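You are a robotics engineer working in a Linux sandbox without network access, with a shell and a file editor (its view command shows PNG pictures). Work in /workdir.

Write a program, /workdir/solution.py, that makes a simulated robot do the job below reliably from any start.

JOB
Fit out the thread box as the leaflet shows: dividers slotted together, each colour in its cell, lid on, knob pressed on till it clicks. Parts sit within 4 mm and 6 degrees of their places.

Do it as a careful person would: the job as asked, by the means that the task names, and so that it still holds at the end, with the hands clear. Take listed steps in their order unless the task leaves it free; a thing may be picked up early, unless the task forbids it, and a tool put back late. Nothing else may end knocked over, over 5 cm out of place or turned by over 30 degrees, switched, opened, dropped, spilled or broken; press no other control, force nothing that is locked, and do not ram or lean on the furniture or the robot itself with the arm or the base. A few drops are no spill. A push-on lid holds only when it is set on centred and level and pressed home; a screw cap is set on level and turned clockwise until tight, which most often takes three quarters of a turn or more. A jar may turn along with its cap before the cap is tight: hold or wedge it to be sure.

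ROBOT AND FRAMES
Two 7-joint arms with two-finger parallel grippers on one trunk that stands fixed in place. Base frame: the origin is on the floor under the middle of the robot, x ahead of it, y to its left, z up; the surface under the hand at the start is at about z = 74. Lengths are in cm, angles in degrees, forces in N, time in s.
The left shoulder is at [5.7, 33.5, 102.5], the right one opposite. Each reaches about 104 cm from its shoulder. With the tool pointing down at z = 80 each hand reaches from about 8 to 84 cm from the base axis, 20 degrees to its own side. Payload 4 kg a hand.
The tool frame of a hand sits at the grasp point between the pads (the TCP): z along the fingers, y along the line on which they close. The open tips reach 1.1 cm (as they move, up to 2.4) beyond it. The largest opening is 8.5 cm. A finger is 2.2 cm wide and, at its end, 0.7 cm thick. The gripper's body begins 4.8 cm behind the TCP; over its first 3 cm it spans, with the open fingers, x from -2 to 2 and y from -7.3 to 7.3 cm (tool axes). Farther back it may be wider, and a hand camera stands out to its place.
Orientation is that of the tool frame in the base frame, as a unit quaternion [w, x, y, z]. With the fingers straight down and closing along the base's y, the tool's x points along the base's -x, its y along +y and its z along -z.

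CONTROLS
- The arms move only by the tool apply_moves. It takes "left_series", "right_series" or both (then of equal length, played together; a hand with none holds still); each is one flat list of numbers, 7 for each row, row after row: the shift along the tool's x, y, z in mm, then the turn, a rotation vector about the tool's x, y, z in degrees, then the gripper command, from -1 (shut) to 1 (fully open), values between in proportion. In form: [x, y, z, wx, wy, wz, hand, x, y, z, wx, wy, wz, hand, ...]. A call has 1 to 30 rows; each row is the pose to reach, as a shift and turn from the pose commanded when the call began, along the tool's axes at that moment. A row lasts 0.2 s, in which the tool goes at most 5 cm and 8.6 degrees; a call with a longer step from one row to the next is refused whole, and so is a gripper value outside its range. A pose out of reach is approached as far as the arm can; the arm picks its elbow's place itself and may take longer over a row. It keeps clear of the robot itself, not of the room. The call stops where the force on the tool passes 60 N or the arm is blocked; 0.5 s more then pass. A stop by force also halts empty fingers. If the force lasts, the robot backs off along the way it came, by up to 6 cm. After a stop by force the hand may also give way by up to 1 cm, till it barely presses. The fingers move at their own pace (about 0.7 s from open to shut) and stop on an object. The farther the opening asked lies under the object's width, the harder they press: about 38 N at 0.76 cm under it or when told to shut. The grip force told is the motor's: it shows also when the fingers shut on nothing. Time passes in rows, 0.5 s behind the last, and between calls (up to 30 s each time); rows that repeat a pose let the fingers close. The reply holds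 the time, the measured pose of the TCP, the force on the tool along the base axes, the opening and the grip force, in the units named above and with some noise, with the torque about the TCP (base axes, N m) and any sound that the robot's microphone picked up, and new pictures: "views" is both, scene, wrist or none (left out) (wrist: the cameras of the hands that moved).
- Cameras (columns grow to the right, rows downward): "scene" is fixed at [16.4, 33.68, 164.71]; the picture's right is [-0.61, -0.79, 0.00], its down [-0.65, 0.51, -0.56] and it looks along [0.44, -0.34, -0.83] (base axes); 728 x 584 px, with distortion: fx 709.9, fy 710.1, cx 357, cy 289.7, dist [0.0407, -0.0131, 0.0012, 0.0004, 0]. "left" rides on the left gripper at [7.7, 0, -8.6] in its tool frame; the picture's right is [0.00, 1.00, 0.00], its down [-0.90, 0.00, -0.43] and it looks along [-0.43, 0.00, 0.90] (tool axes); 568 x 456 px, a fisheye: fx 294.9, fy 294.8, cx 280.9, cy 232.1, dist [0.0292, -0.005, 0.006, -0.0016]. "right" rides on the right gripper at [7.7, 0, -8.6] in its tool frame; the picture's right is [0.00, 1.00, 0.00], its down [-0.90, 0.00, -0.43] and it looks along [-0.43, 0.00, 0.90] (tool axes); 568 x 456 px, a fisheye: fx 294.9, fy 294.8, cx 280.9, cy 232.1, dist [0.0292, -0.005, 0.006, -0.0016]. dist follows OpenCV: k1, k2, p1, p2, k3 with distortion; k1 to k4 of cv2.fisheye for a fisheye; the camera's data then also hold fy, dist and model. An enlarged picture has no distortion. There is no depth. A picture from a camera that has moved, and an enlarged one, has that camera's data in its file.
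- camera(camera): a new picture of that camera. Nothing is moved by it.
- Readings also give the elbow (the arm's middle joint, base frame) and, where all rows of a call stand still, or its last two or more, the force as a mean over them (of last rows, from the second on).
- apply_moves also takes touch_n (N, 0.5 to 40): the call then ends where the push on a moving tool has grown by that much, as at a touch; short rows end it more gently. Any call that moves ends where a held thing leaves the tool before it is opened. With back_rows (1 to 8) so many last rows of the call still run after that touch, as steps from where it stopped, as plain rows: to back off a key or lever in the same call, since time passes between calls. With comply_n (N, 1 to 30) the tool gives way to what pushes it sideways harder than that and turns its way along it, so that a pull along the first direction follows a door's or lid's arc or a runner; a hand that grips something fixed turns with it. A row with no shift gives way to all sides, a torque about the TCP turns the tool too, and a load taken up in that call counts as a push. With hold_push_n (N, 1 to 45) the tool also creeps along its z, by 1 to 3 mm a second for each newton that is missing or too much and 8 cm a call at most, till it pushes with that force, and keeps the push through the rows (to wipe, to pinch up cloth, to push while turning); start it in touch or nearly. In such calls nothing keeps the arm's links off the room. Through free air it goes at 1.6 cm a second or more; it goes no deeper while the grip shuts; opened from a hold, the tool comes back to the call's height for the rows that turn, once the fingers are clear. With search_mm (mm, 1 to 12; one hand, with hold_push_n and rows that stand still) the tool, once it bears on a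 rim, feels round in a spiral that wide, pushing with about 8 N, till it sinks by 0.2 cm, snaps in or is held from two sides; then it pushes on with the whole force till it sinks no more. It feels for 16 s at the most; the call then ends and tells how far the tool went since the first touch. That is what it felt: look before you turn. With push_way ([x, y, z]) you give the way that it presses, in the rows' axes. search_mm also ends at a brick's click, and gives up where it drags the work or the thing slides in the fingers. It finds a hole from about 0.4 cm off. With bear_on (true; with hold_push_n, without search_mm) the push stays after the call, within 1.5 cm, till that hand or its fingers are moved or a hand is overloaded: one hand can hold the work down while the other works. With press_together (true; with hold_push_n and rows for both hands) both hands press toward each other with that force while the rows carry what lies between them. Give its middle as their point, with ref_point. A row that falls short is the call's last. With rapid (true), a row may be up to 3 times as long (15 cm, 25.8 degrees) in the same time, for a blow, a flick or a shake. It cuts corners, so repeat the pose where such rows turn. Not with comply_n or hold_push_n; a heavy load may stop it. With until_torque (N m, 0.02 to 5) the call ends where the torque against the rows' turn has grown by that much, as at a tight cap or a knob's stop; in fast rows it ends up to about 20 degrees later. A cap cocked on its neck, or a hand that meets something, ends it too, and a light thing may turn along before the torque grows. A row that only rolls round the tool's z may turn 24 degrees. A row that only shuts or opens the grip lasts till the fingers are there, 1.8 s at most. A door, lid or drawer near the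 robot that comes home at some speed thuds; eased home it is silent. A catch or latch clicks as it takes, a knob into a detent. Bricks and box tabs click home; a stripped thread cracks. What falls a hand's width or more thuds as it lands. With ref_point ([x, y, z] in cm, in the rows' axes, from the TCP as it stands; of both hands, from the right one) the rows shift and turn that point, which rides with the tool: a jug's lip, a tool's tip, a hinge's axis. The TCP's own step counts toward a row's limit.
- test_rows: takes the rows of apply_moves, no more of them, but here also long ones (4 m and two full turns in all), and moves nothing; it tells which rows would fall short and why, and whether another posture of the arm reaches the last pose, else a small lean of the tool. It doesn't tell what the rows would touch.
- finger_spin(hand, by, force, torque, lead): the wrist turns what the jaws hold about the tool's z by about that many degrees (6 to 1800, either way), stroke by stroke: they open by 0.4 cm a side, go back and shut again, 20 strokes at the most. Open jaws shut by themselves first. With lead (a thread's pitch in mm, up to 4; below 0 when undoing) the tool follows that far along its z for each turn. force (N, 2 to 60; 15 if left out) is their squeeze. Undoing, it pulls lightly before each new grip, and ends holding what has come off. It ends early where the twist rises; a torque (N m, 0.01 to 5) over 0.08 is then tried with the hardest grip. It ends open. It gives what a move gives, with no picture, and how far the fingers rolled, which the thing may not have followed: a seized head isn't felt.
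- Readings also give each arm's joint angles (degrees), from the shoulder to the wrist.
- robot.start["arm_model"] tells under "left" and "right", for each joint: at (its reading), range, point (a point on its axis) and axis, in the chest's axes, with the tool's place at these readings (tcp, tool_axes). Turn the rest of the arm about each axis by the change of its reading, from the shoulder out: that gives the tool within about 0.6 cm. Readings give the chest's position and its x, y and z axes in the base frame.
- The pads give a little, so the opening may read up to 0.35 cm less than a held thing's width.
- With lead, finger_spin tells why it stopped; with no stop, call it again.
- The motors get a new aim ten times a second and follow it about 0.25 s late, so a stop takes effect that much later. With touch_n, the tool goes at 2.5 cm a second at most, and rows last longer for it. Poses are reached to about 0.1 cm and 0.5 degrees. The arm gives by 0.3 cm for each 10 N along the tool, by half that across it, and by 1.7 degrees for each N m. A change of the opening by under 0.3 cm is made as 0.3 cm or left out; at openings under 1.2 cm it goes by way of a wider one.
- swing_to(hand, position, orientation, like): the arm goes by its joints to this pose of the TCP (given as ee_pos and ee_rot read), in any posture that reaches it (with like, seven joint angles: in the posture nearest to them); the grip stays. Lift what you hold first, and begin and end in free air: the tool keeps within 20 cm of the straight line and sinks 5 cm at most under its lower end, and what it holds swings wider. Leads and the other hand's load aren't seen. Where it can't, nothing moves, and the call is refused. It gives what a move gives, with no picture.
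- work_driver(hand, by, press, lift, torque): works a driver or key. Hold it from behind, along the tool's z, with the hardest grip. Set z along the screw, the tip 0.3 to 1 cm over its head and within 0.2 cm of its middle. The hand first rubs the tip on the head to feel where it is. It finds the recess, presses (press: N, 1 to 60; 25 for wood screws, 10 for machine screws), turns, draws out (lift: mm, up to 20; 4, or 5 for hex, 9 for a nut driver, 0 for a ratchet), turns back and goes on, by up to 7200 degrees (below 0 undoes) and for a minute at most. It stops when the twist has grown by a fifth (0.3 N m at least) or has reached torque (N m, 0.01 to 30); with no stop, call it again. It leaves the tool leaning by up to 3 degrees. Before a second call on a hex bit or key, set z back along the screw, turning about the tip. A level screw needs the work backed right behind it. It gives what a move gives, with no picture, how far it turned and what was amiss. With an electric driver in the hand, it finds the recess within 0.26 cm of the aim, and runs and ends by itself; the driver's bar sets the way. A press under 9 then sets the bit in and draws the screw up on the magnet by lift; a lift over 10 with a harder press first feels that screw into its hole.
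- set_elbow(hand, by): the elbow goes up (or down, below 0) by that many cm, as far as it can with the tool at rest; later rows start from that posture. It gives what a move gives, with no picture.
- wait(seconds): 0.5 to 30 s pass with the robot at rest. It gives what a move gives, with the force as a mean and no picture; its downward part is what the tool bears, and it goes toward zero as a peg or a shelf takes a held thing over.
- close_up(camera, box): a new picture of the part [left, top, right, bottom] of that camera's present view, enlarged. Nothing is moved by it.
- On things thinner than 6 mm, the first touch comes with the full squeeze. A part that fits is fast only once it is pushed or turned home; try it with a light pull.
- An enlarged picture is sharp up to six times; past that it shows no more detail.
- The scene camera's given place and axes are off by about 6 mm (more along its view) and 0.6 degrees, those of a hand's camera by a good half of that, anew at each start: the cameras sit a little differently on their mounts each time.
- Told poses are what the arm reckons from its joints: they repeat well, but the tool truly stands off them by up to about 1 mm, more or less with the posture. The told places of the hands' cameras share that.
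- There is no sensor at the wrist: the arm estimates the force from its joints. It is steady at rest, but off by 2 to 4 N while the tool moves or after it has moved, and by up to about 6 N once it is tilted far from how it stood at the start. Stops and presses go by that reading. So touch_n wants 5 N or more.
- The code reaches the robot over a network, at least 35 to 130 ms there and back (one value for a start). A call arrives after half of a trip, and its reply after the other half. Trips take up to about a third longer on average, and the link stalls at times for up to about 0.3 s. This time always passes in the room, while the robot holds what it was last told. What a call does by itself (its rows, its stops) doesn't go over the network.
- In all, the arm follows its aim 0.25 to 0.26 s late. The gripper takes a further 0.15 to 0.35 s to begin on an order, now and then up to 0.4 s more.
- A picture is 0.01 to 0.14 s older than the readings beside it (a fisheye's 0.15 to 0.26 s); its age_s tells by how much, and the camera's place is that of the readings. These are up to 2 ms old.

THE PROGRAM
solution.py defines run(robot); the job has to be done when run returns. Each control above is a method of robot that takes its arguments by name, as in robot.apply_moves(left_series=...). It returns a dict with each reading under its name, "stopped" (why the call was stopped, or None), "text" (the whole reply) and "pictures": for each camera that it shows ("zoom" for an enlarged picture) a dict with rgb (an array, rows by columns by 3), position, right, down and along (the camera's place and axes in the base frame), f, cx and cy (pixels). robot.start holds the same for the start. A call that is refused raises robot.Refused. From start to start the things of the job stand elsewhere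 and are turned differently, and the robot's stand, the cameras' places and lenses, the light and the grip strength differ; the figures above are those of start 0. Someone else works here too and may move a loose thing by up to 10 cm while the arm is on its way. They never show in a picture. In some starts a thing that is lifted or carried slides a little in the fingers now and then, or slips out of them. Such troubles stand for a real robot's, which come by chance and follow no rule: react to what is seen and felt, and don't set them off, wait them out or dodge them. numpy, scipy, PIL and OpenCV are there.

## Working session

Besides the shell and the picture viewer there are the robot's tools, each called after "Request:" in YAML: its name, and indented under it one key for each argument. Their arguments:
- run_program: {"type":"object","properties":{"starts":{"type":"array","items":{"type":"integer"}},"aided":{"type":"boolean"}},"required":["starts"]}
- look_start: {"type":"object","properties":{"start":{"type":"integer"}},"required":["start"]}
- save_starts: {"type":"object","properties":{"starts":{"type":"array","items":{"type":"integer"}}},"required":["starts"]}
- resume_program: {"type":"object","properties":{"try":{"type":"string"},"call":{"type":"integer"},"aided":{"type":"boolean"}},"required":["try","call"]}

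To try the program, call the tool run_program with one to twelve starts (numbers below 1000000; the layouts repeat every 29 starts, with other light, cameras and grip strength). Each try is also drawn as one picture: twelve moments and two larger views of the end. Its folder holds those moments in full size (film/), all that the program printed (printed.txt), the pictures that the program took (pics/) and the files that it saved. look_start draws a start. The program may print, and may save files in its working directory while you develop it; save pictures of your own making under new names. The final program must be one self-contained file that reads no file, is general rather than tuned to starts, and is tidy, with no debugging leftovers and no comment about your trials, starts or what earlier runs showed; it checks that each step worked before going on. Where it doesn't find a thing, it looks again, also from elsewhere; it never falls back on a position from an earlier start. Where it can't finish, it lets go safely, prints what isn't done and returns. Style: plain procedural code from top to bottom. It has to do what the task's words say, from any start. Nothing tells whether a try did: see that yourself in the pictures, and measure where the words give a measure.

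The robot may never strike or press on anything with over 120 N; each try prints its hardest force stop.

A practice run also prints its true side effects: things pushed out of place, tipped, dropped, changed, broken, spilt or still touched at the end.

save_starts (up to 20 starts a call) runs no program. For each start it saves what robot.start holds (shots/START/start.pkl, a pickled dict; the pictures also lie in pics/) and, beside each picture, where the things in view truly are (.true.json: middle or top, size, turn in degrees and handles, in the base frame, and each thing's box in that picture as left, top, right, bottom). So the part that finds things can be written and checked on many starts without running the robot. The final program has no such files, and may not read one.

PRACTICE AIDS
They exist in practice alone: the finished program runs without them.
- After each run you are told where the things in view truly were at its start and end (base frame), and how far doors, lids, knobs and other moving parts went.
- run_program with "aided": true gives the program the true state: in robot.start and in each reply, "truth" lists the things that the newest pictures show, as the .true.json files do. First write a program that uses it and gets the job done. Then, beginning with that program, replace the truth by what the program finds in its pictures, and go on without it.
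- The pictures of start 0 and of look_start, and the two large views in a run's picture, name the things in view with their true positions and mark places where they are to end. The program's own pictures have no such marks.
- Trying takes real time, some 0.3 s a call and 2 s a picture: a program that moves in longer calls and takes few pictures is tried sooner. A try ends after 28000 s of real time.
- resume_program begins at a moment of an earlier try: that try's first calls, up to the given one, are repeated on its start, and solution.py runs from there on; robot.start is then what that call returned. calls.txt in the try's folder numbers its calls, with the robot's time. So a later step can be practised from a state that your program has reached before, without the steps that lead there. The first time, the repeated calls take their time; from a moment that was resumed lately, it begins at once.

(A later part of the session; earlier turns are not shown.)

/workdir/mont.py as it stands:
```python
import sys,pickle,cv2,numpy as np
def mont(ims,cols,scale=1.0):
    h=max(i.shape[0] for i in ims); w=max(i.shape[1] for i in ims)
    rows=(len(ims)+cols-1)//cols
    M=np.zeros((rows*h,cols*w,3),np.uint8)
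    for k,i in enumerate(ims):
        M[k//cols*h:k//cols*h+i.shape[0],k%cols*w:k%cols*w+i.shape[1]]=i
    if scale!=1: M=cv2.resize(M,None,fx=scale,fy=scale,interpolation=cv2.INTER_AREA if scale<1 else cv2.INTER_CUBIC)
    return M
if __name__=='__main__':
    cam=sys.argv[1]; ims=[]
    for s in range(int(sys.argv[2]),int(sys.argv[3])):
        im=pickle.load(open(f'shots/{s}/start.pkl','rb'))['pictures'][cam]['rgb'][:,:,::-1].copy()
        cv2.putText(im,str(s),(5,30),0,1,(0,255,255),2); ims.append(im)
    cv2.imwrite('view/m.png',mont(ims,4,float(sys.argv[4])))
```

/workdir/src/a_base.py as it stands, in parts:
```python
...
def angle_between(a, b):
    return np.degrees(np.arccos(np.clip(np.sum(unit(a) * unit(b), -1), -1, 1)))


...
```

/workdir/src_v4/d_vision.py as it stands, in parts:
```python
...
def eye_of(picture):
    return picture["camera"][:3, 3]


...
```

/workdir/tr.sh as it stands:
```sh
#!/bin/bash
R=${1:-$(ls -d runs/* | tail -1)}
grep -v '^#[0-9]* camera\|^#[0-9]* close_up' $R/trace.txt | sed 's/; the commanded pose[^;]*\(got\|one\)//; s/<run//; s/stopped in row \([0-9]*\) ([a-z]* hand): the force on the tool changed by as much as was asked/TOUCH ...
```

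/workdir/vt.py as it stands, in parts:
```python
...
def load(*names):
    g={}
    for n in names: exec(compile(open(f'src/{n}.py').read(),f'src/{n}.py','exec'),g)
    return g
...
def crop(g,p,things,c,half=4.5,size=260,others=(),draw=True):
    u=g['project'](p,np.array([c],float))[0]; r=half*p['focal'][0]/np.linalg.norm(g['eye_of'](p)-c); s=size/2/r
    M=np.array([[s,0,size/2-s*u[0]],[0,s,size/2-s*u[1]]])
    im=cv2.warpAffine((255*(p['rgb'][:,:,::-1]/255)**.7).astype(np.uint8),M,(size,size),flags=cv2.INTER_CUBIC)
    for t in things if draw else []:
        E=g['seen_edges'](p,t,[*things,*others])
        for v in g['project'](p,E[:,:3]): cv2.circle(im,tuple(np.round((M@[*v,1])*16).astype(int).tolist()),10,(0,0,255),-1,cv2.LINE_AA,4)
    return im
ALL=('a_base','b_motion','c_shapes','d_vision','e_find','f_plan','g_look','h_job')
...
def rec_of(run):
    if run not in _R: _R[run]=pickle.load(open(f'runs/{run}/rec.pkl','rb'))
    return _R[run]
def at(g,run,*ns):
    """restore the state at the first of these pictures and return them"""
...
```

Request:
run_program:
  starts: [3,20,27,2,6,9,21,23,36,10,13,14]
  aided: true

```text
start 3: the program ran to its end; ended at 894 s after 466 calls; force stops 0; side effects: none; picture: runs/020_start3/film.png
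truly, at the start (base frame, cm): thread box middle [70.9, 9.5, 76.8], turned 169.0 degrees; slotted divider middle [74.9, 38.2, 76.4], turned -90.0 degrees; slotted divider middle [78.7, 38.2, 76.4], turned -90.0 degrees; slotted divider middle [82.5, 38.2, 76.4], turned -90.0 degrees; slotted divider middle [86.3, 38.2, 76.4], turned -90.0 degrees; red reel middle [60.8, 41.6, 77.5], turned -90.0 degrees; orange reel middle [66.5, 49.0, 77.5], turned 35.0 degrees; yellow reel middle [59.2, 50.1, 77.5], turned -117.0 degrees; green reel middle [59.5, -34.1, 76.9], turned -112.0 degrees; blue reel middle [68.2, 26.0, 77.5], turned -52.0 degrees; purple reel middle [48.8, -30.1, 75.7], turned -88.0 degrees; pink reel middle [69.9, 38.5, 77.5], turned 171.0 degrees; white reel middle [62.1, 34.5, 77.5], turned -74.0 degrees; black reel middle [61.9, 25.9, 77.5], turned 84.0 degrees; window lid middle [74.5, -26.9, 78.2], turned -96.0 degrees; lid knob middle [60.5, -23.8, 75.7], turned 26.0 degrees
truly, at the end (base frame, cm): thread box middle [70.4, 9.5, 76.8], turned 170.0 degrees; slotted divider middle [69.8, 6.9, 77.8], turned 170.0 degrees; slotted divider middle [70.8, 12.2, 77.8], turned -10.0 degrees; slotted divider middle [67.7, 10.0, 77.8], turned -101.0 degrees; slotted divider middle [73.0, 9.1, 77.8], turned -101.0 degrees; red reel middle [74.8, 3.2, 78.9], turned -85.0 degrees; orange reel middle [69.4, 4.2, 78.9], turned 40.0 degrees; yellow reel middle [64.0, 5.3, 78.9], turned -112.0 degrees; green reel middle [75.9, 8.5, 78.9], turned -32.0 degrees; blue reel middle [70.3, 9.6, 78.9], turned -38.0 degrees; purple reel middle [65.0, 10.5, 78.9], turned 1.0 degrees; pink reel middle [76.7, 14.0, 78.9], turned 174.0 degrees; white reel middle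 [71.4, 14.9, 78.9], turned -69.0 degrees; black reel middle [66.0, 15.9, 78.9], turned 89.0 degrees; window lid middle [70.4, 9.4, 79.6], turned -100.0 degrees; lid knob middle [70.4, 9.4, 83.6], turned 17.0 degrees
Setback: the blue is no longer where it was.
The thread box is fitted out.

start 20: the program ran to its end; ended at 759 s after 398 calls; force stops 0; side effects: none; picture: runs/020_start20/film.png
truly, at the start (base frame, cm): thread box middle [68.8, 5.2, 76.8], turned -90.0 degrees; slotted divider middle [69.9, 33.2, 76.4], turned -90.0 degrees; slotted divider middle [73.7, 33.2, 76.4], turned -90.0 degrees; slotted divider middle [77.5, 33.2, 76.4], turned -90.0 degrees; slotted divider middle [81.3, 33.2, 76.4], turned -90.0 degrees; red reel middle [55.8, 36.5, 77.5], turned -90.0 degrees; orange reel middle [58.5, 43.5, 77.5], turned -54.0 degrees; yellow reel middle [62.5, 26.4, 77.5], turned 116.0 degrees; green reel middle [55.2, -33.2, 77.5], turned -84.0 degrees; blue reel middle [61.0, 16.7, 77.2], turned -76.0 degrees; purple reel middle [54.4, -16.5, 77.5], turned 119.0 degrees; pink reel middle [52.7, 16.2, 76.9], turned 43.0 degrees; white reel middle [55.8, 26.3, 77.5], turned -2.0 degrees; black reel middle [65.2, 39.0, 77.5], turned 99.0 degrees; window lid middle [69.9, -21.1, 78.2], turned -87.0 degrees; lid knob middle [55.1, -24.6, 75.7], turned -57.0 degrees
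truly, at the end (base frame, cm): 
The thread box is fitted out.

start 27: the program ran to its end; ended at 1027 s after 461 calls; force stops 0; side effects: none; picture: runs/020_start27/film.png
truly, at the start (base frame, cm): thread box middle [61.2, 0.9, 76.8], turned -179.0 degrees; slotted divider middle [64.9, 28.2, 76.4], turned -90.0 degrees; slotted divider middle [68.7, 28.2, 76.4], turned -90.0 degrees; slotted divider middle [72.5, 28.2, 76.4], turned -90.0 degrees; slotted divider middle [76.3, 28.2, 76.4], turned -90.0 degrees; red reel middle [42.3, 31.2, 75.7], turned -93.0 degrees; orange reel middle [58.3, 38.2, 77.5], turned -90.0 degrees; yellow reel middle [48.8, 38.3, 77.5], turned -17.0 degrees; green reel middle [42.4, -40.1, 75.7], turned -90.0 degrees; blue reel middle [58.2, 14.9, 77.5], turned -164.0 degrees; purple reel middle [49.5, -17.1, 77.5], turned -179.0 degrees; pink reel middle [57.0, 23.2, 77.5], turned -91.0 degrees; white reel middle [49.7, 19.1, 77.5], turned -7.0 degrees; black reel middle [58.2, 29.7, 77.5], turned 111.0 degrees; window lid middle [68.1, -28.1, 78.2], turned -90.0 degrees; lid knob middle [54.7, -47.0, 75.1], turned -151.0 degrees
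truly, at the end (base frame, cm): thread box middle [61.8, 0.9, 76.8], turned -178.0 degrees; slotted divider middle [61.9, -1.8, 77.8], turned -178.0 degrees; slotted divider middle [61.7, 3.6, 77.8], turned -178.0 degrees; slotted divider middle [59.1, 0.8, 77.8], turned -88.0 degrees; slotted divider middle [64.5, 1.0, 77.8], turned -88.0 degrees; red reel middle [67.3, -4.3, 78.9], turned -54.0 degrees; orange reel middle [61.9, -4.5, 78.9], turned -88.0 degrees; yellow reel middle [56.5, -4.7, 78.9], turned -15.0 degrees; green reel middle [42.4, -40.1, 75.7], turned -90.0 degrees; blue reel middle [58.2, 14.9, 77.5], turned -164.0 degrees; purple reel middle [49.5, -17.1, 77.5], turned -179.0 degrees; pink reel middle [57.0, 23.2, 77.5], turned -91.0 degrees; white reel middle [49.7, 19.1, 77.5], turned -7.0 degrees; black reel middle [58.2, 29.7, 77.5], turned 111.0 degrees; window lid middle [68.1, -28.1, 78.2], turned -90.0 degrees; lid knob middle [54.7, -47.0, 75.1], turned -151.0 degrees
Setback: the green is not to be seen.
Setback: the green is not to be seen.
Setback: the green is not to be seen.
Setback: the green is not to be seen.
Setback: the green is not to be seen.
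Setback: the green is not to be seen.
Setback: the green is not to be seen.
Setback: the green is not to be seen.
Setback: the green is not to be seen.
Not done: green, blue, purple, pink, white, black, lid, knob.

start 2: the program ran to its end; ended at 1176 s after 600 calls; force stops 0; side effects: none; picture: runs/020_start2/film.png
truly, at the start (base frame, cm): thread box middle [72.1, 5.7, 76.8], turned -94.0 degrees; slotted divider middle [74.9, 33.2, 76.4], turned -90.0 degrees; slotted divider middle [78.7, 33.2, 76.4], turned -90.0 degrees; slotted divider middle [82.5, 33.2, 76.4], turned -90.0 degrees; slotted divider middle [86.3, 33.2, 76.4], turned -90.0 degrees; red reel middle [60.7, 34.4, 77.5], turned -134.0 degrees; orange reel middle [68.3, 43.2, 77.5], turned -90.0 degrees; yellow reel middle [58.8, 41.9, 77.5], turned -155.0 degrees; green reel middle [64.5, -14.3, 77.5], turned -114.0 degrees; blue reel middle [63.5, 22.9, 77.5], turned 135.0 degrees; purple reel middle [59.0, -42.2, 75.7], turned 175.0 degrees; pink reel middle [68.3, 29.9, 77.5], turned -90.0 degrees; white reel middle [52.3, 26.6, 75.7], turned 96.0 degrees; black reel middle [68.3, 36.6, 77.5], turned -90.0 degrees; window lid middle [75.0, -32.5, 78.2], turned 81.0 degrees; lid knob middle [59.3, -13.7, 75.7], turned -27.0 degrees
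truly, at the end (base frame, cm): 
Setback: the knob slipped out of the fingers.
The thread box is fitted out.

start 6: the program ran to its end; ended at 817 s after 437 calls; force stops 0; side effects: none; picture: runs/020_start6/film.png
truly, at the start (base frame, cm): thread box middle [65.0, -4.4, 76.8], turned -87.0 degrees; slotted divider middle [64.9, 23.2, 76.4], turned -90.0 degrees; slotted divider middle [68.7, 23.2, 76.4], turned -90.0 degrees; slotted divider middle [72.5, 23.2, 76.4], turned -90.0 degrees; slotted divider middle [76.3, 23.2, 76.4], turned -90.0 degrees; red reel middle [50.8, 26.5, 77.5], turned -90.0 degrees; orange reel middle [58.3, 33.2, 77.5], turned -90.0 degrees; yellow reel middle [50.8, 33.2, 77.5], turned -90.0 degrees; green reel middle [47.9, -53.2, 75.7], turned 175.0 degrees; blue reel middle [58.4, 18.0, 77.5], turned 7.0 degrees; purple reel middle [49.1, -22.4, 77.5], turned 81.0 degrees; pink reel middle [51.7, 9.6, 77.5], turned -90.0 degrees; white reel middle [48.0, 16.7, 77.5], turned -172.0 degrees; black reel middle [59.5, 24.0, 77.5], turned 119.0 degrees; window lid middle [69.2, -43.3, 78.1], turned 171.0 degrees; lid knob middle [49.4, -33.4, 75.7], turned 136.0 degrees
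truly, at the end (base frame, cm): thread box middle [64.2, -4.0, 76.8], turned -87.0 degrees; slotted divider middle [66.9, -3.9, 77.8], turned 92.0 degrees; slotted divider middle [61.5, -4.2, 77.8], turned -87.0 degrees; slotted divider middle [64.3, -6.8, 77.8], turned 3.0 degrees; slotted divider middle [64.0, -1.4, 77.8], turned 2.0 degrees; red reel middle [69.4, 1.8, 78.9], turned -87.0 degrees; orange reel middle [69.5, -3.8, 78.9], turned -87.0 degrees; yellow reel middle [69.8, -9.1, 78.9], turned -73.0 degrees; green reel middle [63.9, 1.3, 78.9], turned -144.0 degrees; blue reel middle [64.0, -4.2, 78.9], turned 11.0 degrees; purple reel middle [64.4, -9.4, 78.9], turned 84.0 degrees; pink reel middle [58.6, 1.3, 78.9], turned -87.0 degrees; white reel middle [58.8, -4.3, 78.9], turned -169.0 degrees; black reel middle [58.9, -9.6, 78.9], turned 122.0 degrees; window lid middle [64.3, -4.0, 79.6], turned -177.0 degrees; lid knob middle [64.3, -4.0, 83.6], turned 138.0 degrees
The thread box is fitted out.

start 9: the program ran to its end; ended at 601 s after 249 calls; force stops 0; side effects: none; picture: runs/020_start9/film.png
truly, at the start (base frame, cm): thread box middle [66.5, 5.2, 76.8], turned 97.0 degrees; slotted divider middle [64.9, 33.2, 76.4], turned -90.0 degrees; slotted divider middle [68.7, 33.2, 76.4], turned -90.0 degrees; slotted divider middle [72.5, 33.2, 76.4], turned -90.0 degrees; slotted divider middle [76.3, 33.2, 76.4], turned -90.0 degrees; red reel middle [50.0, 39.4, 77.5], turned -87.0 degrees; orange reel middle [57.3, 19.3, 77.5], turned 86.0 degrees; yellow reel middle [55.7, 43.6, 77.5], turned 129.0 degrees; green reel middle [50.2, -16.6, 77.5], turned -38.0 degrees; blue reel middle [49.1, 20.0, 77.5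], turned 168.0 degrees; purple reel middle [55.6, -40.5, 75.7], turned 4.0 degrees; pink reel middle [58.3, 29.9, 77.5], turned -90.0 degrees; white reel middle [50.7, 26.7, 77.5], turned 120.0 degrees; black reel middle [58.3, 36.5, 77.5], turned -90.0 degrees; window lid middle [72.4, -29.9, 78.2], turned 74.0 degrees; lid knob middle [54.1, -23.7, 75.7], turned -173.0 degrees
truly, at the end (base frame, cm): thread box middle [66.4, 5.7, 76.8], turned 97.0 degrees; slotted divider middle [63.7, 5.4, 77.8], turned -83.0 degrees; slotted divider middle [69.1, 6.1, 77.8], turned -83.0 degrees; slotted divider middle [69.9, 30.5, 75.9], turned -95.0 degrees; slotted divider middle [76.4, 33.2, 76.4], turned -90.0 degrees; red reel middle [50.1, 39.4, 77.5], turned -87.0 degrees; orange reel middle [57.4, 19.3, 77.5], turned 86.0 degrees; yellow reel middle [55.8, 43.6, 77.5], turned 129.0 degrees; green reel middle [50.2, -16.6, 77.5], turned -38.0 degrees; blue reel middle [49.2, 20.0, 77.5], turned 168.0 degrees; purple reel middle [55.6, -40.5, 75.7], turned 4.0 degrees; pink reel middle [58.4, 29.9, 77.5], turned -90.0 degrees; white reel middle [50.8, 26.7, 77.5], turned 120.0 degrees; black reel middle [58.4, 36.5, 77.5], turned -90.0 degrees; window lid middle [72.4, -29.9, 78.2], turned 74.0 degrees; lid knob middle [54.1, -23.7, 75.7], turned -173.0 degrees
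Setback: the first upper divider slipped out of the fingers.
Setback: the first upper divider is no longer where it was.
Setback: the first upper divider is no longer where it was.
Setback: the first upper divider is not to be seen.
]} from",_cmp(name,p['thing'])); return p
  File "solution.py", line 1325, in make_plan
    for goals in next_places(name):
                 ~~~~~~~~~~~^^^^^^
  File "solution.py", line 941, in next_places
    return [spare_places(thing, (0,)), spare_places(thing, (60, -60))]
                                       ~~~~~~~~~~~~^^^^^^^^^^^^^^^^^^
  File "solution.py", line 928, in spare_places
    poses += [frame(spot + RESTS[thing["kind"]][abs(tilt)] * Z, tipped(spin, tilt)) for spin in range(0, 360, 30) for tilt in tilts]
                           ~~~~~~~~~~~~~~~~~~~~^^^^^^^^^^^
KeyError: 60

start 21: the program ran to its end; ended at 1029 s after 535 calls; force stops 0; side effects: none; picture: runs/020_start21/film.png
truly, at the start (base frame, cm): thread box middle [66.0, -8.1, 76.8], turned 96.0 degrees; slotted divider middle [74.9, 23.2, 76.4], turned -90.0 degrees; slotted divider middle [78.7, 23.2, 76.4], turned -90.0 degrees; slotted divider middle [82.5, 23.2, 76.4], turned -90.0 degrees; slotted divider middle [86.3, 23.2, 76.4], turned -90.0 degrees; red reel middle [60.8, 26.5, 77.5], turned -90.0 degrees; orange reel middle [52.4, 17.5, 75.7], turned 90.0 degrees; yellow reel middle [60.8, 33.2, 77.5], turned -90.0 degrees; green reel middle [59.1, -47.8, 77.5], turned 163.0 degrees; blue reel middle [67.9, 6.2, 75.7], turned 175.0 degrees; purple reel middle [61.6, -27.0, 77.5], turned 93.0 degrees; pink reel middle [69.3, 19.2, 77.5], turned -75.0 degrees; white reel middle [62.3, 9.9, 77.5], turned -156.0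 degrees; black reel middle [68.3, 26.5, 77.5], turned -90.0 degrees; window lid middle [78.2, -43.8, 78.2], turned -43.0 degrees; lid knob middle [60.6, -37.1, 75.7], turned 46.0 degrees
truly, at the end (base frame, cm): 
Setback: the first lower divider slipped out of the fingers.
The thread box is fitted out.

start 23: the program ran to its end; ended at 792 s after 285 calls; force stops 0; side effects: none; picture: runs/020_start23/film.png
truly, at the start (base frame, cm): thread box middle [67.1, -7.8, 76.8], turned -90.0 degrees; slotted divider middle [64.9, 23.2, 76.4], turned -90.0 degrees; slotted divider middle [68.7, 23.2, 76.4], turned -90.0 degrees; slotted divider middle [72.5, 23.2, 76.4], turned -90.0 degrees; slotted divider middle [76.3, 23.2, 76.4], turned -90.0 degrees; red reel middle [49.8, 27.0, 77.5], turned 135.0 degrees; orange reel middle [52.5, 34.8, 77.5], turned 33.0 degrees; yellow reel middle [50.7, 6.5, 76.9], turned 9.0 degrees; green reel middle [51.4, -20.8, 77.5], turned -70.0 degrees; blue reel middle [54.2, 5.3, 75.7], turned -15.0 degrees; purple reel middle [45.9, -45.9, 77.5], turned 67.0 degrees; pink reel middle [58.3, 19.9, 77.5], turned -90.0 degrees; white reel middle [48.2, 20.6, 77.5], turned 178.0 degrees; black reel middle [58.3, 26.6, 77.5], turned -90.0 degrees; window lid middle [66.2, -34.8, 78.2], turned -94.0 degrees; lid knob middle [52.2, -36.0, 75.7], turned 14.0 degrees
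truly, at the end (base frame, cm): thread box middle [67.2, -7.4, 76.8], turned -89.0 degrees; slotted divider middle [69.9, -7.3, 77.8], turned -89.0 degrees; slotted divider middle [68.5, 23.2, 76.4], turned -90.0 degrees; slotted divider middle [72.6, 23.2, 76.4], turned -90.0 degrees; slotted divider middle [76.4, 23.2, 76.4], turned -90.0 degrees; red reel middle [49.9, 27.0, 77.5], turned 135.0 degrees; orange reel middle [52.6, 34.8, 77.5], turned 33.0 degrees; yellow reel middle [50.7, 6.5, 76.9], turned 9.0 degrees; green reel middle [51.4, -20.8, 77.5], turned -70.0 degrees; blue reel middle [54.2, 5.3, 75.7], turned -15.0 degrees; purple reel middle [45.9, -45.9, 77.5], turned 67.0 degrees; pink reel middle [58.4, 19.9, 77.5], turned -90.0 degrees; white reel middle [48.3, 20.6, 77.5], turned 177.0 degrees; black reel middle [58.4, 26.6, 77.5], turned -90.0 degrees; window lid middle [66.2, -34.8, 78.2], turned -94.0 degrees; lid knob middle [52.2, -36.0, 75.7], turned 14.0 degrees
Setback: the second lower divider slipped out of the fingers.
Setback: the second lower divider is not to be seen.
Setback: the second lower divider is not to be seen.
Setback: the second lower divider is not to be seen.
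Setback: the second lower divider is not to be seen.
Setback: the second lower divider is not to be seen.
Setback: the second lower divider is not to be seen.
Setback: the second lower divider is not to be seen.
Setback: the second lower divider is not to be seen.
Not done: second lower divider, first upper divider, second upper divider, red, orange, yellow, green, blue, purple, pink, white, black, lid, knob.

start 36: the program ran to its end; ended at 916 s after 466 calls; force stops 0; side effects: none; picture: runs/020_start36/film.png
truly, at the start (base frame, cm): thread box middle [69.4, -4.7, 76.8], turned 100.0 degrees; slotted divider middle [69.9, 23.2, 76.4], turned -90.0 degrees; slotted divider middle [73.7, 23.2, 76.4], turned -90.0 degrees; slotted divider middle [77.5, 23.2, 76.4], turned -90.0 degrees; slotted divider middle [81.3, 23.2, 76.4], turned -90.0 degrees; red reel middle [53.9, 13.5, 77.5], turned -93.0 degrees; orange reel middle [63.3, 33.2, 77.5], turned -90.0 degrees; yellow reel middle [55.8, 33.2, 77.5], turned -90.0 degrees; green reel middle [59.8, -24.7, 77.5], turned -150.0 degrees; blue reel middle [61.7, 10.8, 77.5], turned 0.0 degrees; purple reel middle [60.0, -40.1, 77.5], turned 113.0 degrees; pink reel middle [63.3, 17.8, 77.5], turned -33.0 degrees; white reel middle [54.8, 23.5, 77.5], turned 10.0 degrees; black reel middle [61.6, 24.7, 77.5], turned 56.0 degrees; window lid middle [74.9, -38.8, 78.2], turned -170.0 degrees; lid knob middle [53.8, -48.0, 75.1], turned 164.0 degrees
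truly, at the end (base frame, cm): thread box middle [68.6, -4.3, 76.8], turned 100.0 degrees; slotted divider middle [65.9, -4.7, 77.8], turned -80.0 degrees; slotted divider middle [71.2, -3.8, 77.8], turned -81.0 degrees; slotted divider middle [68.2, -1.6, 77.8], turned 10.0 degrees; slotted divider middle [69.0, -6.9, 77.8], turned 10.0 degrees; red reel middle [64.1, -10.5, 78.9], turned -98.0 degrees; orange reel middle [63.3, -5.2, 78.9], turned -100.0 degrees; yellow reel middle [62.4, 0.3, 78.9], turned -97.0 degrees; green reel middle [69.6, -9.6, 78.9], turned -161.0 degrees; blue reel middle [68.6, -4.3, 78.9], turned 10.0 degrees; purple reel middle [67.7, 1.1, 78.9], turned 122.0 degrees; pink reel middle [74.8, -8.7, 78.9], turned 2.0 degrees; white reel middle [73.9, -3.3, 78.9], turned 20.0 degrees; black reel middle [72.9, 2.0, 78.9], turned 51.0 degrees; window lid middle [68.7, -4.1, 79.6], turned -170.0 degrees; lid knob middle [68.7, -4.1, 83.6], turned 112.0 degrees
The thread box is fitted out.

start 10: the program ran to its end; ended at 935 s after 452 calls; force stops 0; side effects: none; picture: runs/020_start10/film.png
truly, at the start (base frame, cm): thread box middle [66.2, 3.7, 76.8], turned -169.0 degrees; slotted divider middle [64.9, 33.2, 76.4], turned -90.0 degrees; slotted divider middle [68.7, 33.2, 76.4], turned -90.0 degrees; slotted divider middle [72.5, 33.2, 76.4], turned -90.0 degrees; slotted divider middle [76.3, 33.2, 76.4], turned -90.0 degrees; red reel middle [50.8, 42.4, 77.5], turned 0.0 degrees; orange reel middle [48.3, 22.0, 77.5], turned -77.0 degrees; yellow reel middle [59.1, 45.0, 77.5], turned -170.0 degrees; green reel middle [56.2, -16.3, 77.5], turned -139.0 degrees; blue reel middle [55.6, 19.9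, 77.5], turned -162.0 degrees; purple reel middle [41.2, -34.9, 76.9], turned 157.0 degrees; pink reel middle [59.3, 27.3, 77.5], turned 148.0 degrees; white reel middle [51.9, 33.9, 77.5], turned -22.0 degrees; black reel middle [58.3, 36.6, 77.5], turned -90.0 degrees; window lid middle [72.8, -28.3, 78.2], turned -178.0 degrees; lid knob middle [50.2, -24.0, 75.7], turned 151.0 degrees
truly, at the end (base frame, cm): thread box middle [65.4, 4.0, 76.8], turned -169.0 degrees; slotted divider middle [65.8, 1.4, 77.8], turned -169.0 degrees; slotted divider middle [64.8, 6.7, 77.8], turned -169.0 degrees; slotted divider middle [62.7, 3.5, 77.8], turned -79.0 degrees; slotted divider middle [68.0, 4.5, 77.8], turned -80.0 degrees; red reel middle [71.8, -0.3, 78.9], turned 11.0 degrees; orange reel middle [66.5, -1.4, 78.9], turned -82.0 degrees; yellow reel middle [61.1, -2.3, 78.9], turned -174.0 degrees; green reel middle [70.7, 5.0, 78.9], turned -143.0 degrees; blue reel middle [65.4, 3.9, 78.9], turned -167.0 degrees; purple reel middle [60.0, 3.0, 78.9], turned 157.0 degrees; pink reel middle [69.8, 10.5, 78.9], turned 143.0 degrees; white reel middle [64.5, 9.5, 78.9], turned -26.0 degrees; black reel middle [59.2, 8.2, 78.9], turned -99.0 degrees; window lid middle [65.5, 4.1, 79.6], turned -169.0 degrees; lid knob middle [65.5, 4.1, 83.6], turned 147.0 degrees
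Setback: the first lower divider slipped out of the fingers.
Setback: the black slipped out of the fingers.
The thread box is fitted out.

start 13: the program ran to its end; ended at 792 s after 398 calls; force stops 0; side effects: none; picture: runs/020_start13/film.png
truly, at the start (base frame, cm): thread box middle [61.2, 9.3, 76.8], turned 102.0 degrees; slotted divider middle [64.9, 38.2, 76.4], turned -90.0 degrees; slotted divider middle [68.7, 38.2, 76.4], turned -90.0 degrees; slotted divider middle [72.5, 38.2, 76.4], turned -90.0 degrees; slotted divider middle [76.3, 38.2, 76.4], turned -90.0 degrees; red reel middle [50.8, 41.5, 77.5], turned -90.0 degrees; orange reel middle [59.8, 49.8, 77.5], turned -177.0 degrees; yellow reel middle [50.8, 48.2, 77.5], turned -90.0 degrees; green reel middle [51.5, -31.3, 77.5], turned 90.0 degrees; blue reel middle [58.3, 28.2, 77.5], turned -90.0 degrees; purple reel middle [49.7, -8.0, 77.5], turned -109.0 degrees; pink reel middle [52.1, 28.5, 77.5], turned 53.0 degrees; white reel middle [50.8, 34.9, 77.5], turned -90.0 degrees; black reel middle [60.0, 42.0, 77.5], turned 175.0 degrees; window lid middle [72.5, -24.9, 78.1], turned -80.0 degrees; lid knob middle [55.4, -15.5, 75.7], turned -21.0 degrees
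truly, at the end (base frame, cm): 
The thread box is fitted out.

start 14: the program ran to its end; ended at 1010 s after 496 calls; force stops 0; side effects: none; picture: runs/020_start14/film.png
truly, at the start (base frame, cm): thread box middle [68.5, -5.4, 76.8], turned 80.0 degrees; slotted divider middle [69.9, 23.2, 76.4], turned -90.0 degrees; slotted divider middle [73.7, 23.2, 76.4], turned -90.0 degrees; slotted divider middle [77.5, 23.2, 76.4], turned -90.0 degrees; slotted divider middle [81.3, 23.2, 76.4], turned -90.0 degrees; red reel middle [46.8, 24.5, 75.7], turned -95.0 degrees; orange reel middle [62.3, 33.4, 77.5], turned -53.0 degrees; yellow reel middle [55.8, 33.2, 77.5], turned -90.0 degrees; green reel middle [60.6, -46.1, 77.5], turned 36.0 degrees; blue reel middle [62.1, 10.5, 77.5], turned 129.0 degrees; purple reel middle [55.7, -27.5, 77.5], turned -60.0 degrees; pink reel middle [63.3, 19.9, 77.5], turned -90.0 degrees; white reel middle [55.6, 15.7, 77.5], turned 41.0 degrees; black reel middle [63.3, 26.5, 77.5], turned -90.0 degrees; window lid middle [74.6, -42.3, 78.2], turned -86.0 degrees; lid knob middle [55.1, -42.9, 75.7], turned -176.0 degrees
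truly, at the end (base frame, cm): 
Setback: the red slipped out of the fingers.
Setback: stopped in row 8 (left hand): the held thing left the tool; the commanded pose is now the measured one.
Setback: the black slipped out of the fingers.
The thread box is fitted out.
```

```bash
cd /workdir; for s in 9 23 21 10 14 2; do echo == $s; ./tr.sh runs/020_start$s | grep -B3 "SETBACK.*\(slipped\|left the tool\)" | grep -v "^STEP\|^--" | sed 's/ q\[.*\] e[-0-9]*//' | cut -c1-230; done
```

```text
== 9
#92 t228 rise<take l n8  p[72.68, 33.22, 87.54] y90p0r0 F[0.0, 0.4, 0.4] g0.4 d[-0.2  0.5  0.3][ 0.  -0.2  0.2]  
#93 t229 travel<put l n15  p[70.9, 26.43, 87.6] y68p0r-0 F[-0.2, 0.5, -0.9] g0.0 d[ 48.9 180.    1.1][ 0.2 -0.1 60.5] stopped in row 5 (left hand): the held thing left the tool 
SETBACK the first upper divider slipped out of the fingers
== 23
#67 t182 lower<take l n18 {'touch_n': 8} p[68.89, 23.56, 79.01] y-90p15r0 F[-1.1, 0.1, 2.4] g2.0 d[0.3 0.2 0.2][0.4 0.1 0.1]  
#68 t184 set_opening<take l n4  p[68.87, 23.56, 79.0] y-90p15r0 F[-2.0, -0.1, 2.0] g0.4 d[-0.2  0.  -0.1][0.  0.  0.1]  
#69 t185 rise<take l n7  p[68.91, 23.64, 85.49] y-90p15r0 F[-0.2, 0.4, -1.6] g0.0 d[  0.4   0.8 -15.5][ 0.1 -0.1  0. ] stopped in row 6 (left hand): the held thing left the tool 
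SETBACK the second lower divider slipped out of the fingers
== 21
#45 t145 rise<take l n7  p[74.84, 23.21, 87.05] y-90p10r-0 F[0.9, 1.5, -3.9] g0.38 d[-0.3 -0.4  0.2][ 0.1  0.1 -0.2]  
#46 t146 travel<put l n12  p[71.47, 14.05, 86.94] y-89p10r0 F[0.1, 1.8, -3.0] g0.0 d[ 81.6 222.8  -0.7][ 0.2  0.3 -5.2] stopped in row 4 (left hand): the held thing left the tool 
SETBACK the first lower divider slipped out of the fingers
== 10
#41 t121 lower<take l n17 {'touch_n': 8} p[65.17, 33.42, 79.04] y90p5r0 F[0.0, 0.0, 0.6] g2.0 d[0.5 1.  0.2][ 0.  -0.   0.2]  
#42 t123 set_opening<take l n4  p[65.14, 33.42, 79.04] y90p5r0 F[-0.7, -0.1, 0.8] g0.4 d[-0.3  0.   0. ][-0.   0.  -0.1]  
#43 t125 rise<take l n7  p[65.11, 33.35, 86.85] y90p5r0 F[0.1, 0.8, 0.2] g0.0 d[-0.3 -0.7 -1.7][ 0.1 -0.1  0.1] stopped in row 7 (left hand): the held thing left the tool 
SETBACK the first lower divider slipped out of the fingers
#338 t684 rise<take l n8  p[58.55, 36.57, 90.06] y60p-0r-0 F[0.4, -0.2, -1.3] g3.48 d[-0.6  0.   0.5][ 0. -0. -0.]  
#339 t686 travel<put l n10  p[58.97, 17.71, 89.92] y57p0r-0 F[-0.1, 0.6, -0.1] g1.08 d[-1.5 92.8 -0.8][0.1 0.2 1.5] stopped in row 6 (left hand): the held thing left the tool 
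SETBACK the black slipped out of the fingers
== 14
#152 t329 travel<put l n5  p[41.36, 14.01, 86.35] y-0p0r0 F[0.4, -0.7, 0.9] g3.44 d[-0.4  0.1  0.4][-0.3  0.  -0.3]  
   hold [153, 154] ev0.41>0.46 d[ 0.06  0.03 -0.05][0.   0.43 0.09] before red [39.96 14.01 84.75] y86.9 t90.0 after red [40.02 13.97 84.8 ] y139.9 t89.6
#155 t331 lower<set_down l n22 {'touch_n': 8} p[41.36, 14.02, 83.46] y0p-0r0 F[1.9, -0.4, 0.2] g0.0 d[ 0.1 -0.2 46.7][-0.2 -0.3  0.1] stopped in row 9 (left hand): the held thing left the tool 
SETBACK the red slipped out of the fingers
#380 t768 lower<take l n6 {'touch_n': 8} p[63.27, 26.86, 81.37] y-60p15r-0 F[-1.7, 1.3, 1.0] g5.04 d[-0.1 -0.6  0.3][ 0.2 -0.2 -0. ]  
#381 t770 set_opening<take l n4  p[63.25, 26.93, 81.37] y-60p15r-0 F[-1.2, 0.9, 1.0] g3.48 d[-0.2  0.7  0. ][0. 0. 0.]  
#382 t772 rise<take l n8  p[63.32, 27.01, 89.99] y-60p15r0 F[-1.9, 0.6, -2.9] g1.48 d[0.7 0.8 0.4][-0.2  0.4  0. ] stopped in row 8 (left hand): the held thing left the tool 
SETBACK stopped in row 8 (left hand): the held thing left the tool
#383 t776 travel<park l n14  p[43.95, 30.97, 101.97] y0p-0r0 F[0.1, 2.0, -1.2] g0.0 d[-0.5 -0.3 -0.3][-0.1  0.1  0. ]  
SETBACK the black slipped out of the fingers
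== 2
#468 t900 lower<take r n7 {'touch_n': 8} p[59.16, -14.11, 77.95] y60p15r0 F[-0.4, -3.7, 0.3] g3.96 d[ 0.3 -0.   0.3][ 0.1 -0.2 -0.1]  
#469 t901 set_opening<take r n4  p[59.18, -14.14, 77.98] y60p15r0 F[-0.6, -3.6, -0.8] g2.35 d[ 0.2 -0.3  0.3][-0.2  0.1  0. ]  
#470 t903 rise<take r n8  p[59.24, -14.08, 87.3] y60p15r0 F[-1.6, -0.7, -2.1] g0.0 d[0.6 0.6 0.3][ 0.1 -0.1 -0.2] stopped in row 8 (right hand): the held thing left the tool 
SETBACK the knob slipped out of the fingers
```

```bash
cd /workdir && for s in 9 23; do echo == $s;  ./tr.sh runs/020_start$s | grep "SETBACK\|STOCK\|divider\|END" | sed -n '/slipped/,$p' | grep -v "^     first lower\|^#" | cut -c1-200 | head -22; done; grep -A17 STOCK runs/020_start27/trace.txt | head -18 | cut -c1-150
```

```text
== 9
SETBACK the first upper divider slipped out of the fingers
STOCK [] missing; wall -54.5
     second lower divider [69.07  6.08 77.8 ] y97.1 t0.0 | err[-0.03 -0.02  0.  ] y-83.0 t0 ev0.36
     second upper divider [76.47 33.2  76.4 ] y-90.0 t180.0 | err[ 0.07  0.   -0.  ] y-90.0 t180 ev0.36
     first upper divider [61.41  5.13 79.36] y94.9 t104.7 | err[-2.29 -0.27  1.56] y-83.0 t0 ev0.20
SETBACK the first upper divider is no longer where it was
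STOCK [] missing; wall -54.5
     second lower divider [69.06  6.07 77.8 ] y97.2 t0.0 | err[-0.04 -0.03  0.  ] y-83.0 t0 ev0.36
     second upper divider [76.44 33.14 76.4 ] y-90.1 t180.0 | err[ 0.04 -0.06 -0.  ] y-90.0 t180 ev0.36
     first upper divider [61.79  5.01 79.44] y-82.6 t90.1 | err[-1.91 -0.39  1.64] y-83.0 t0 ev0.22
SETBACK the first upper divider is no longer where it was
STOCK ['first upper divider'] missing; wall -54.5
     second lower divider [69.07  6.09 77.8 ] y97.2 t0.0 | err[-0.03 -0.01  0.  ] y-83.0 t0 ev0.36
     second upper divider [76.45 33.17 76.4 ] y-90.0 t180.0 | err[ 0.05 -0.03 -0.  ] y-90.0 t180 ev0.36
SETBACK the first upper divider is not to be seen
STOCK [] missing; wall -54.5
     second lower divider [69.08  6.11 77.8 ] y97.2 t0.0 | err[-0.02  0.01  0.  ] y-83.0 t0 ev0.36
     second upper divider [76.46 33.19 76.4 ] y-90.1 t180.0 | err[ 0.06 -0.01 -0.  ] y-90.0 t180 ev0.36
     first upper divider [61.7   5.23 79.78] y96.0 t90.0 | err[-2.   -0.17  1.98] y-83.0 t0 ev0.21
END 727 s 109 cpu
== 23
SETBACK the second lower divider slipped out of the fingers
STOCK ['second lower divider'] missing; wall -64.5
     first upper divider [72.66 23.23 76.4 ] y-90.0 t180.0 | err[ 0.06  0.03 -0.  ] y-90.0 t180 ev0.33
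     second upper divider [76.44 23.24 76.4 ] y-90.1 t180.0 | err[ 0.04  0.04 -0.  ] y-90.0 t180 ev0.33
SETBACK the second lower divider is not to be seen
STOCK ['second lower divider'] missing; wall -64.5
     first upper divider [72.72 23.25 76.4 ] y-90.1 t180.0 | err[ 0.12  0.05 -0.  ] y-90.0 t180 ev0.33
     second upper divider [76.48 23.21 76.4 ] y-90.1 t180.0 | err[ 0.08  0.01 -0.  ] y-90.0 t180 ev0.33
SETBACK the second lower divider is not to be seen
STOCK ['second lower divider'] missing; wall -64.5
     first upper divider [72.68 23.21 76.4 ] y-90.1 t180.0 | err[ 0.08  0.01 -0.  ] y-90.0 t180 ev0.33
     second upper divider [76.48 23.2  76.4 ] y-90.1 t180.0 | err[ 0.08  0.   -0.  ] y-90.0 t180 ev0.33
SETBACK the second lower divider is not to be seen
STOCK ['second lower divider'] missing; wall -64.5
     first upper divider [72.65 23.22 76.4 ] y-90.0 t180.0 | err[ 0.05  0.02 -0.  ] y-90.0 t180 ev0.33
     second upper divider [76.45 23.23 76.4 ] y-90.0 t180.0 | err[ 0.05  0.03 -0.  ] y-90.0 t180 ev0.33
SETBACK the second lower divider is not to be seen
STOCK ['second lower divider'] missing; wall -64.5
     first upper divider [72.67 23.24 76.4 ] y-90.1 t180.0 | err[ 0.07  0.04 -0.  ] y-90.0 t180 ev0.33
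     second upper divider [76.44 23.2  76.4 ] y-90.1 t180.0 | err[ 0.04 -0.   -0.  ] y-90.0 t180 ev0.33
SETBACK the second lower divider is not to be seen
STOCK ['second lower divider'] missing; wall -64.5
STOCK ['green'] missing; wall -59.5
     box [61.27  0.89 76.8 ] y0.9 t0.0 | err[ 0.07 -0.01  0.  ] y-179.0 t0 ev0.44
     lid [ 68.22 -28.09  78.27] y0.0 t0.5 | err[0.12 0.01 0.07] y-90.0 t0 ev0.57
     orange [58.26 38.26 77.5 ] y-0.0 t0.0 | err[-0.04  0.06  0.  ] y-90.0 t0 ev0.43
     yellow [48.73 38.34 77.5 ] y0.0 t0.0 | err[-0.07  0.04  0.  ] y-17.0 t0 ev0.46
     blue [58.21 14.93 77.5 ] y0.0 t0.0 | err[0.01 0.03 0.  ] y-164.0 t0 ev0.41
     purple [ 49.59 -17.17  77.5 ] y0.0 t0.0 | err[ 0.09 -0.07  0.  ] y-179.0 t0 ev0.42
     pink [56.98 23.23 77.5 ] y0.0 t0.0 | err[-0.02  0.03  0.  ] y-91.0 t0 ev0.38
     white [49.69 19.14 77.5 ] y0.0 t0.0 | err[-0.01  0.04  0.  ] y-7.0 t0 ev0.37
     black [58.18 29.74 77.5 ] y-0.0 t0.0 | err[-0.02  0.04  0.  ] y111.0 t0 ev0.40
     red [42.2  31.22 75.75] y87.7 t90.0 | err[-0.1   0.02  0.05] y-93.0 t90 ev0.35
     first lower divider [64.94 28.29 76.4 ] y90.1 t0.0 | err[0.04 0.09 0.  ] y-90.0 t0 ev0.38
     second lower divider [68.74 28.28 76.42] y90.1 t0.0 | err[0.04 0.08 0.02] y-90.0 t0 ev0.35
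     first upper divider [72.55 28.28 76.4 ] y-89.9 t180.0 | err[0.05 0.08 0.  ] y-90.0 t180 ev0.37
     second upper divider [76.36 28.29 76.4 ] y-89.8 t180.0 | err[ 0.06  0.09 -0.  ] y-90.0 t180 ev0.34
     knob [ 54.82 -46.64  75.1 ] y0.0 t0.0 | err[ 0.12  0.36 -0.  ] y-151.0 t180 ev0.29
STEP at 28
#29 t98 travel<watch_box l n26  p[46.74, 20.39, 100.35] y120p-30r0 F[1.3, -0.3, 0.9] g8.52 q[-24, 10, -26, 113, -30, 45, -102] e36 d[-0.1 -0.  -0.5][ 
```

```bash
cd /workdir && export OMP_NUM_THREADS=1 && cat > w4.py <<'E'
from vt import *
import re
g=load(*ALL); globals().update(g); np.set_printoptions(precision=2,suppress=True)
rows=[]
for run,n0,c in [('020_start9',93,(70,30,76)),('020_start23',69,(69,23,76)),('020_start21',46,(71,14,76)),('020_start10',43,(65,33,76))]:
    R=rec_of(run); ns=[r['n'] for r in R['rec'] if r['n']>n0][:6]
    P=at(g,run,*ns); c=np.array(c,float)
    P=sorted(P,key=lambda p:angle_between(c-eye_of(p),p['camera'][:3,2]))[:3]
    print(run,{(tuple(v['centre']),v['yaw'],v['tilt']) for p in P for v in p['truth'] if 'divider' in v['name']})
    rows.append(np.hstack([crop(g,p,[],c,15,380,draw=False) for p in P]))
cv2.imwrite('view/m.png',np.vstack(rows))
E
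python3 w4.py
```

```text
020_start9 {((69.9, 30.5, 75.9), -95.0, 90), ((76.4, 33.2, 76.4), -90.0, 180), ((69.1, 6.1, 77.8), -83.0, 0), ((63.7, 5.4, 77.8), -83.0, 0)}
020_start23 {((72.6, 23.2, 76.4), -90.0, 180), ((69.9, -7.3, 77.8), -89.0, 0), ((68.5, 23.2, 76.4), -90.0, 13), ((76.4, 23.2, 76.4), -90.0, 180)}
020_start21 {((73.7, 19.9, 76.4), -91.0, 0), ((82.5, 23.2, 76.4), -90.0, 180), ((86.3, 23.2, 76.4), -90.0, 180), ((78.7, 23.2, 76.4), -90.0, 0)}
020_start10 {((76.4, 33.2, 76.4), -90.0, 180), ((72.6, 33.2, 76.4), -90.0, 180), ((68.8, 33.2, 76.4), -90.0, 0), ((65.0, 33.5, 76.4), -90.0, 0)}
```

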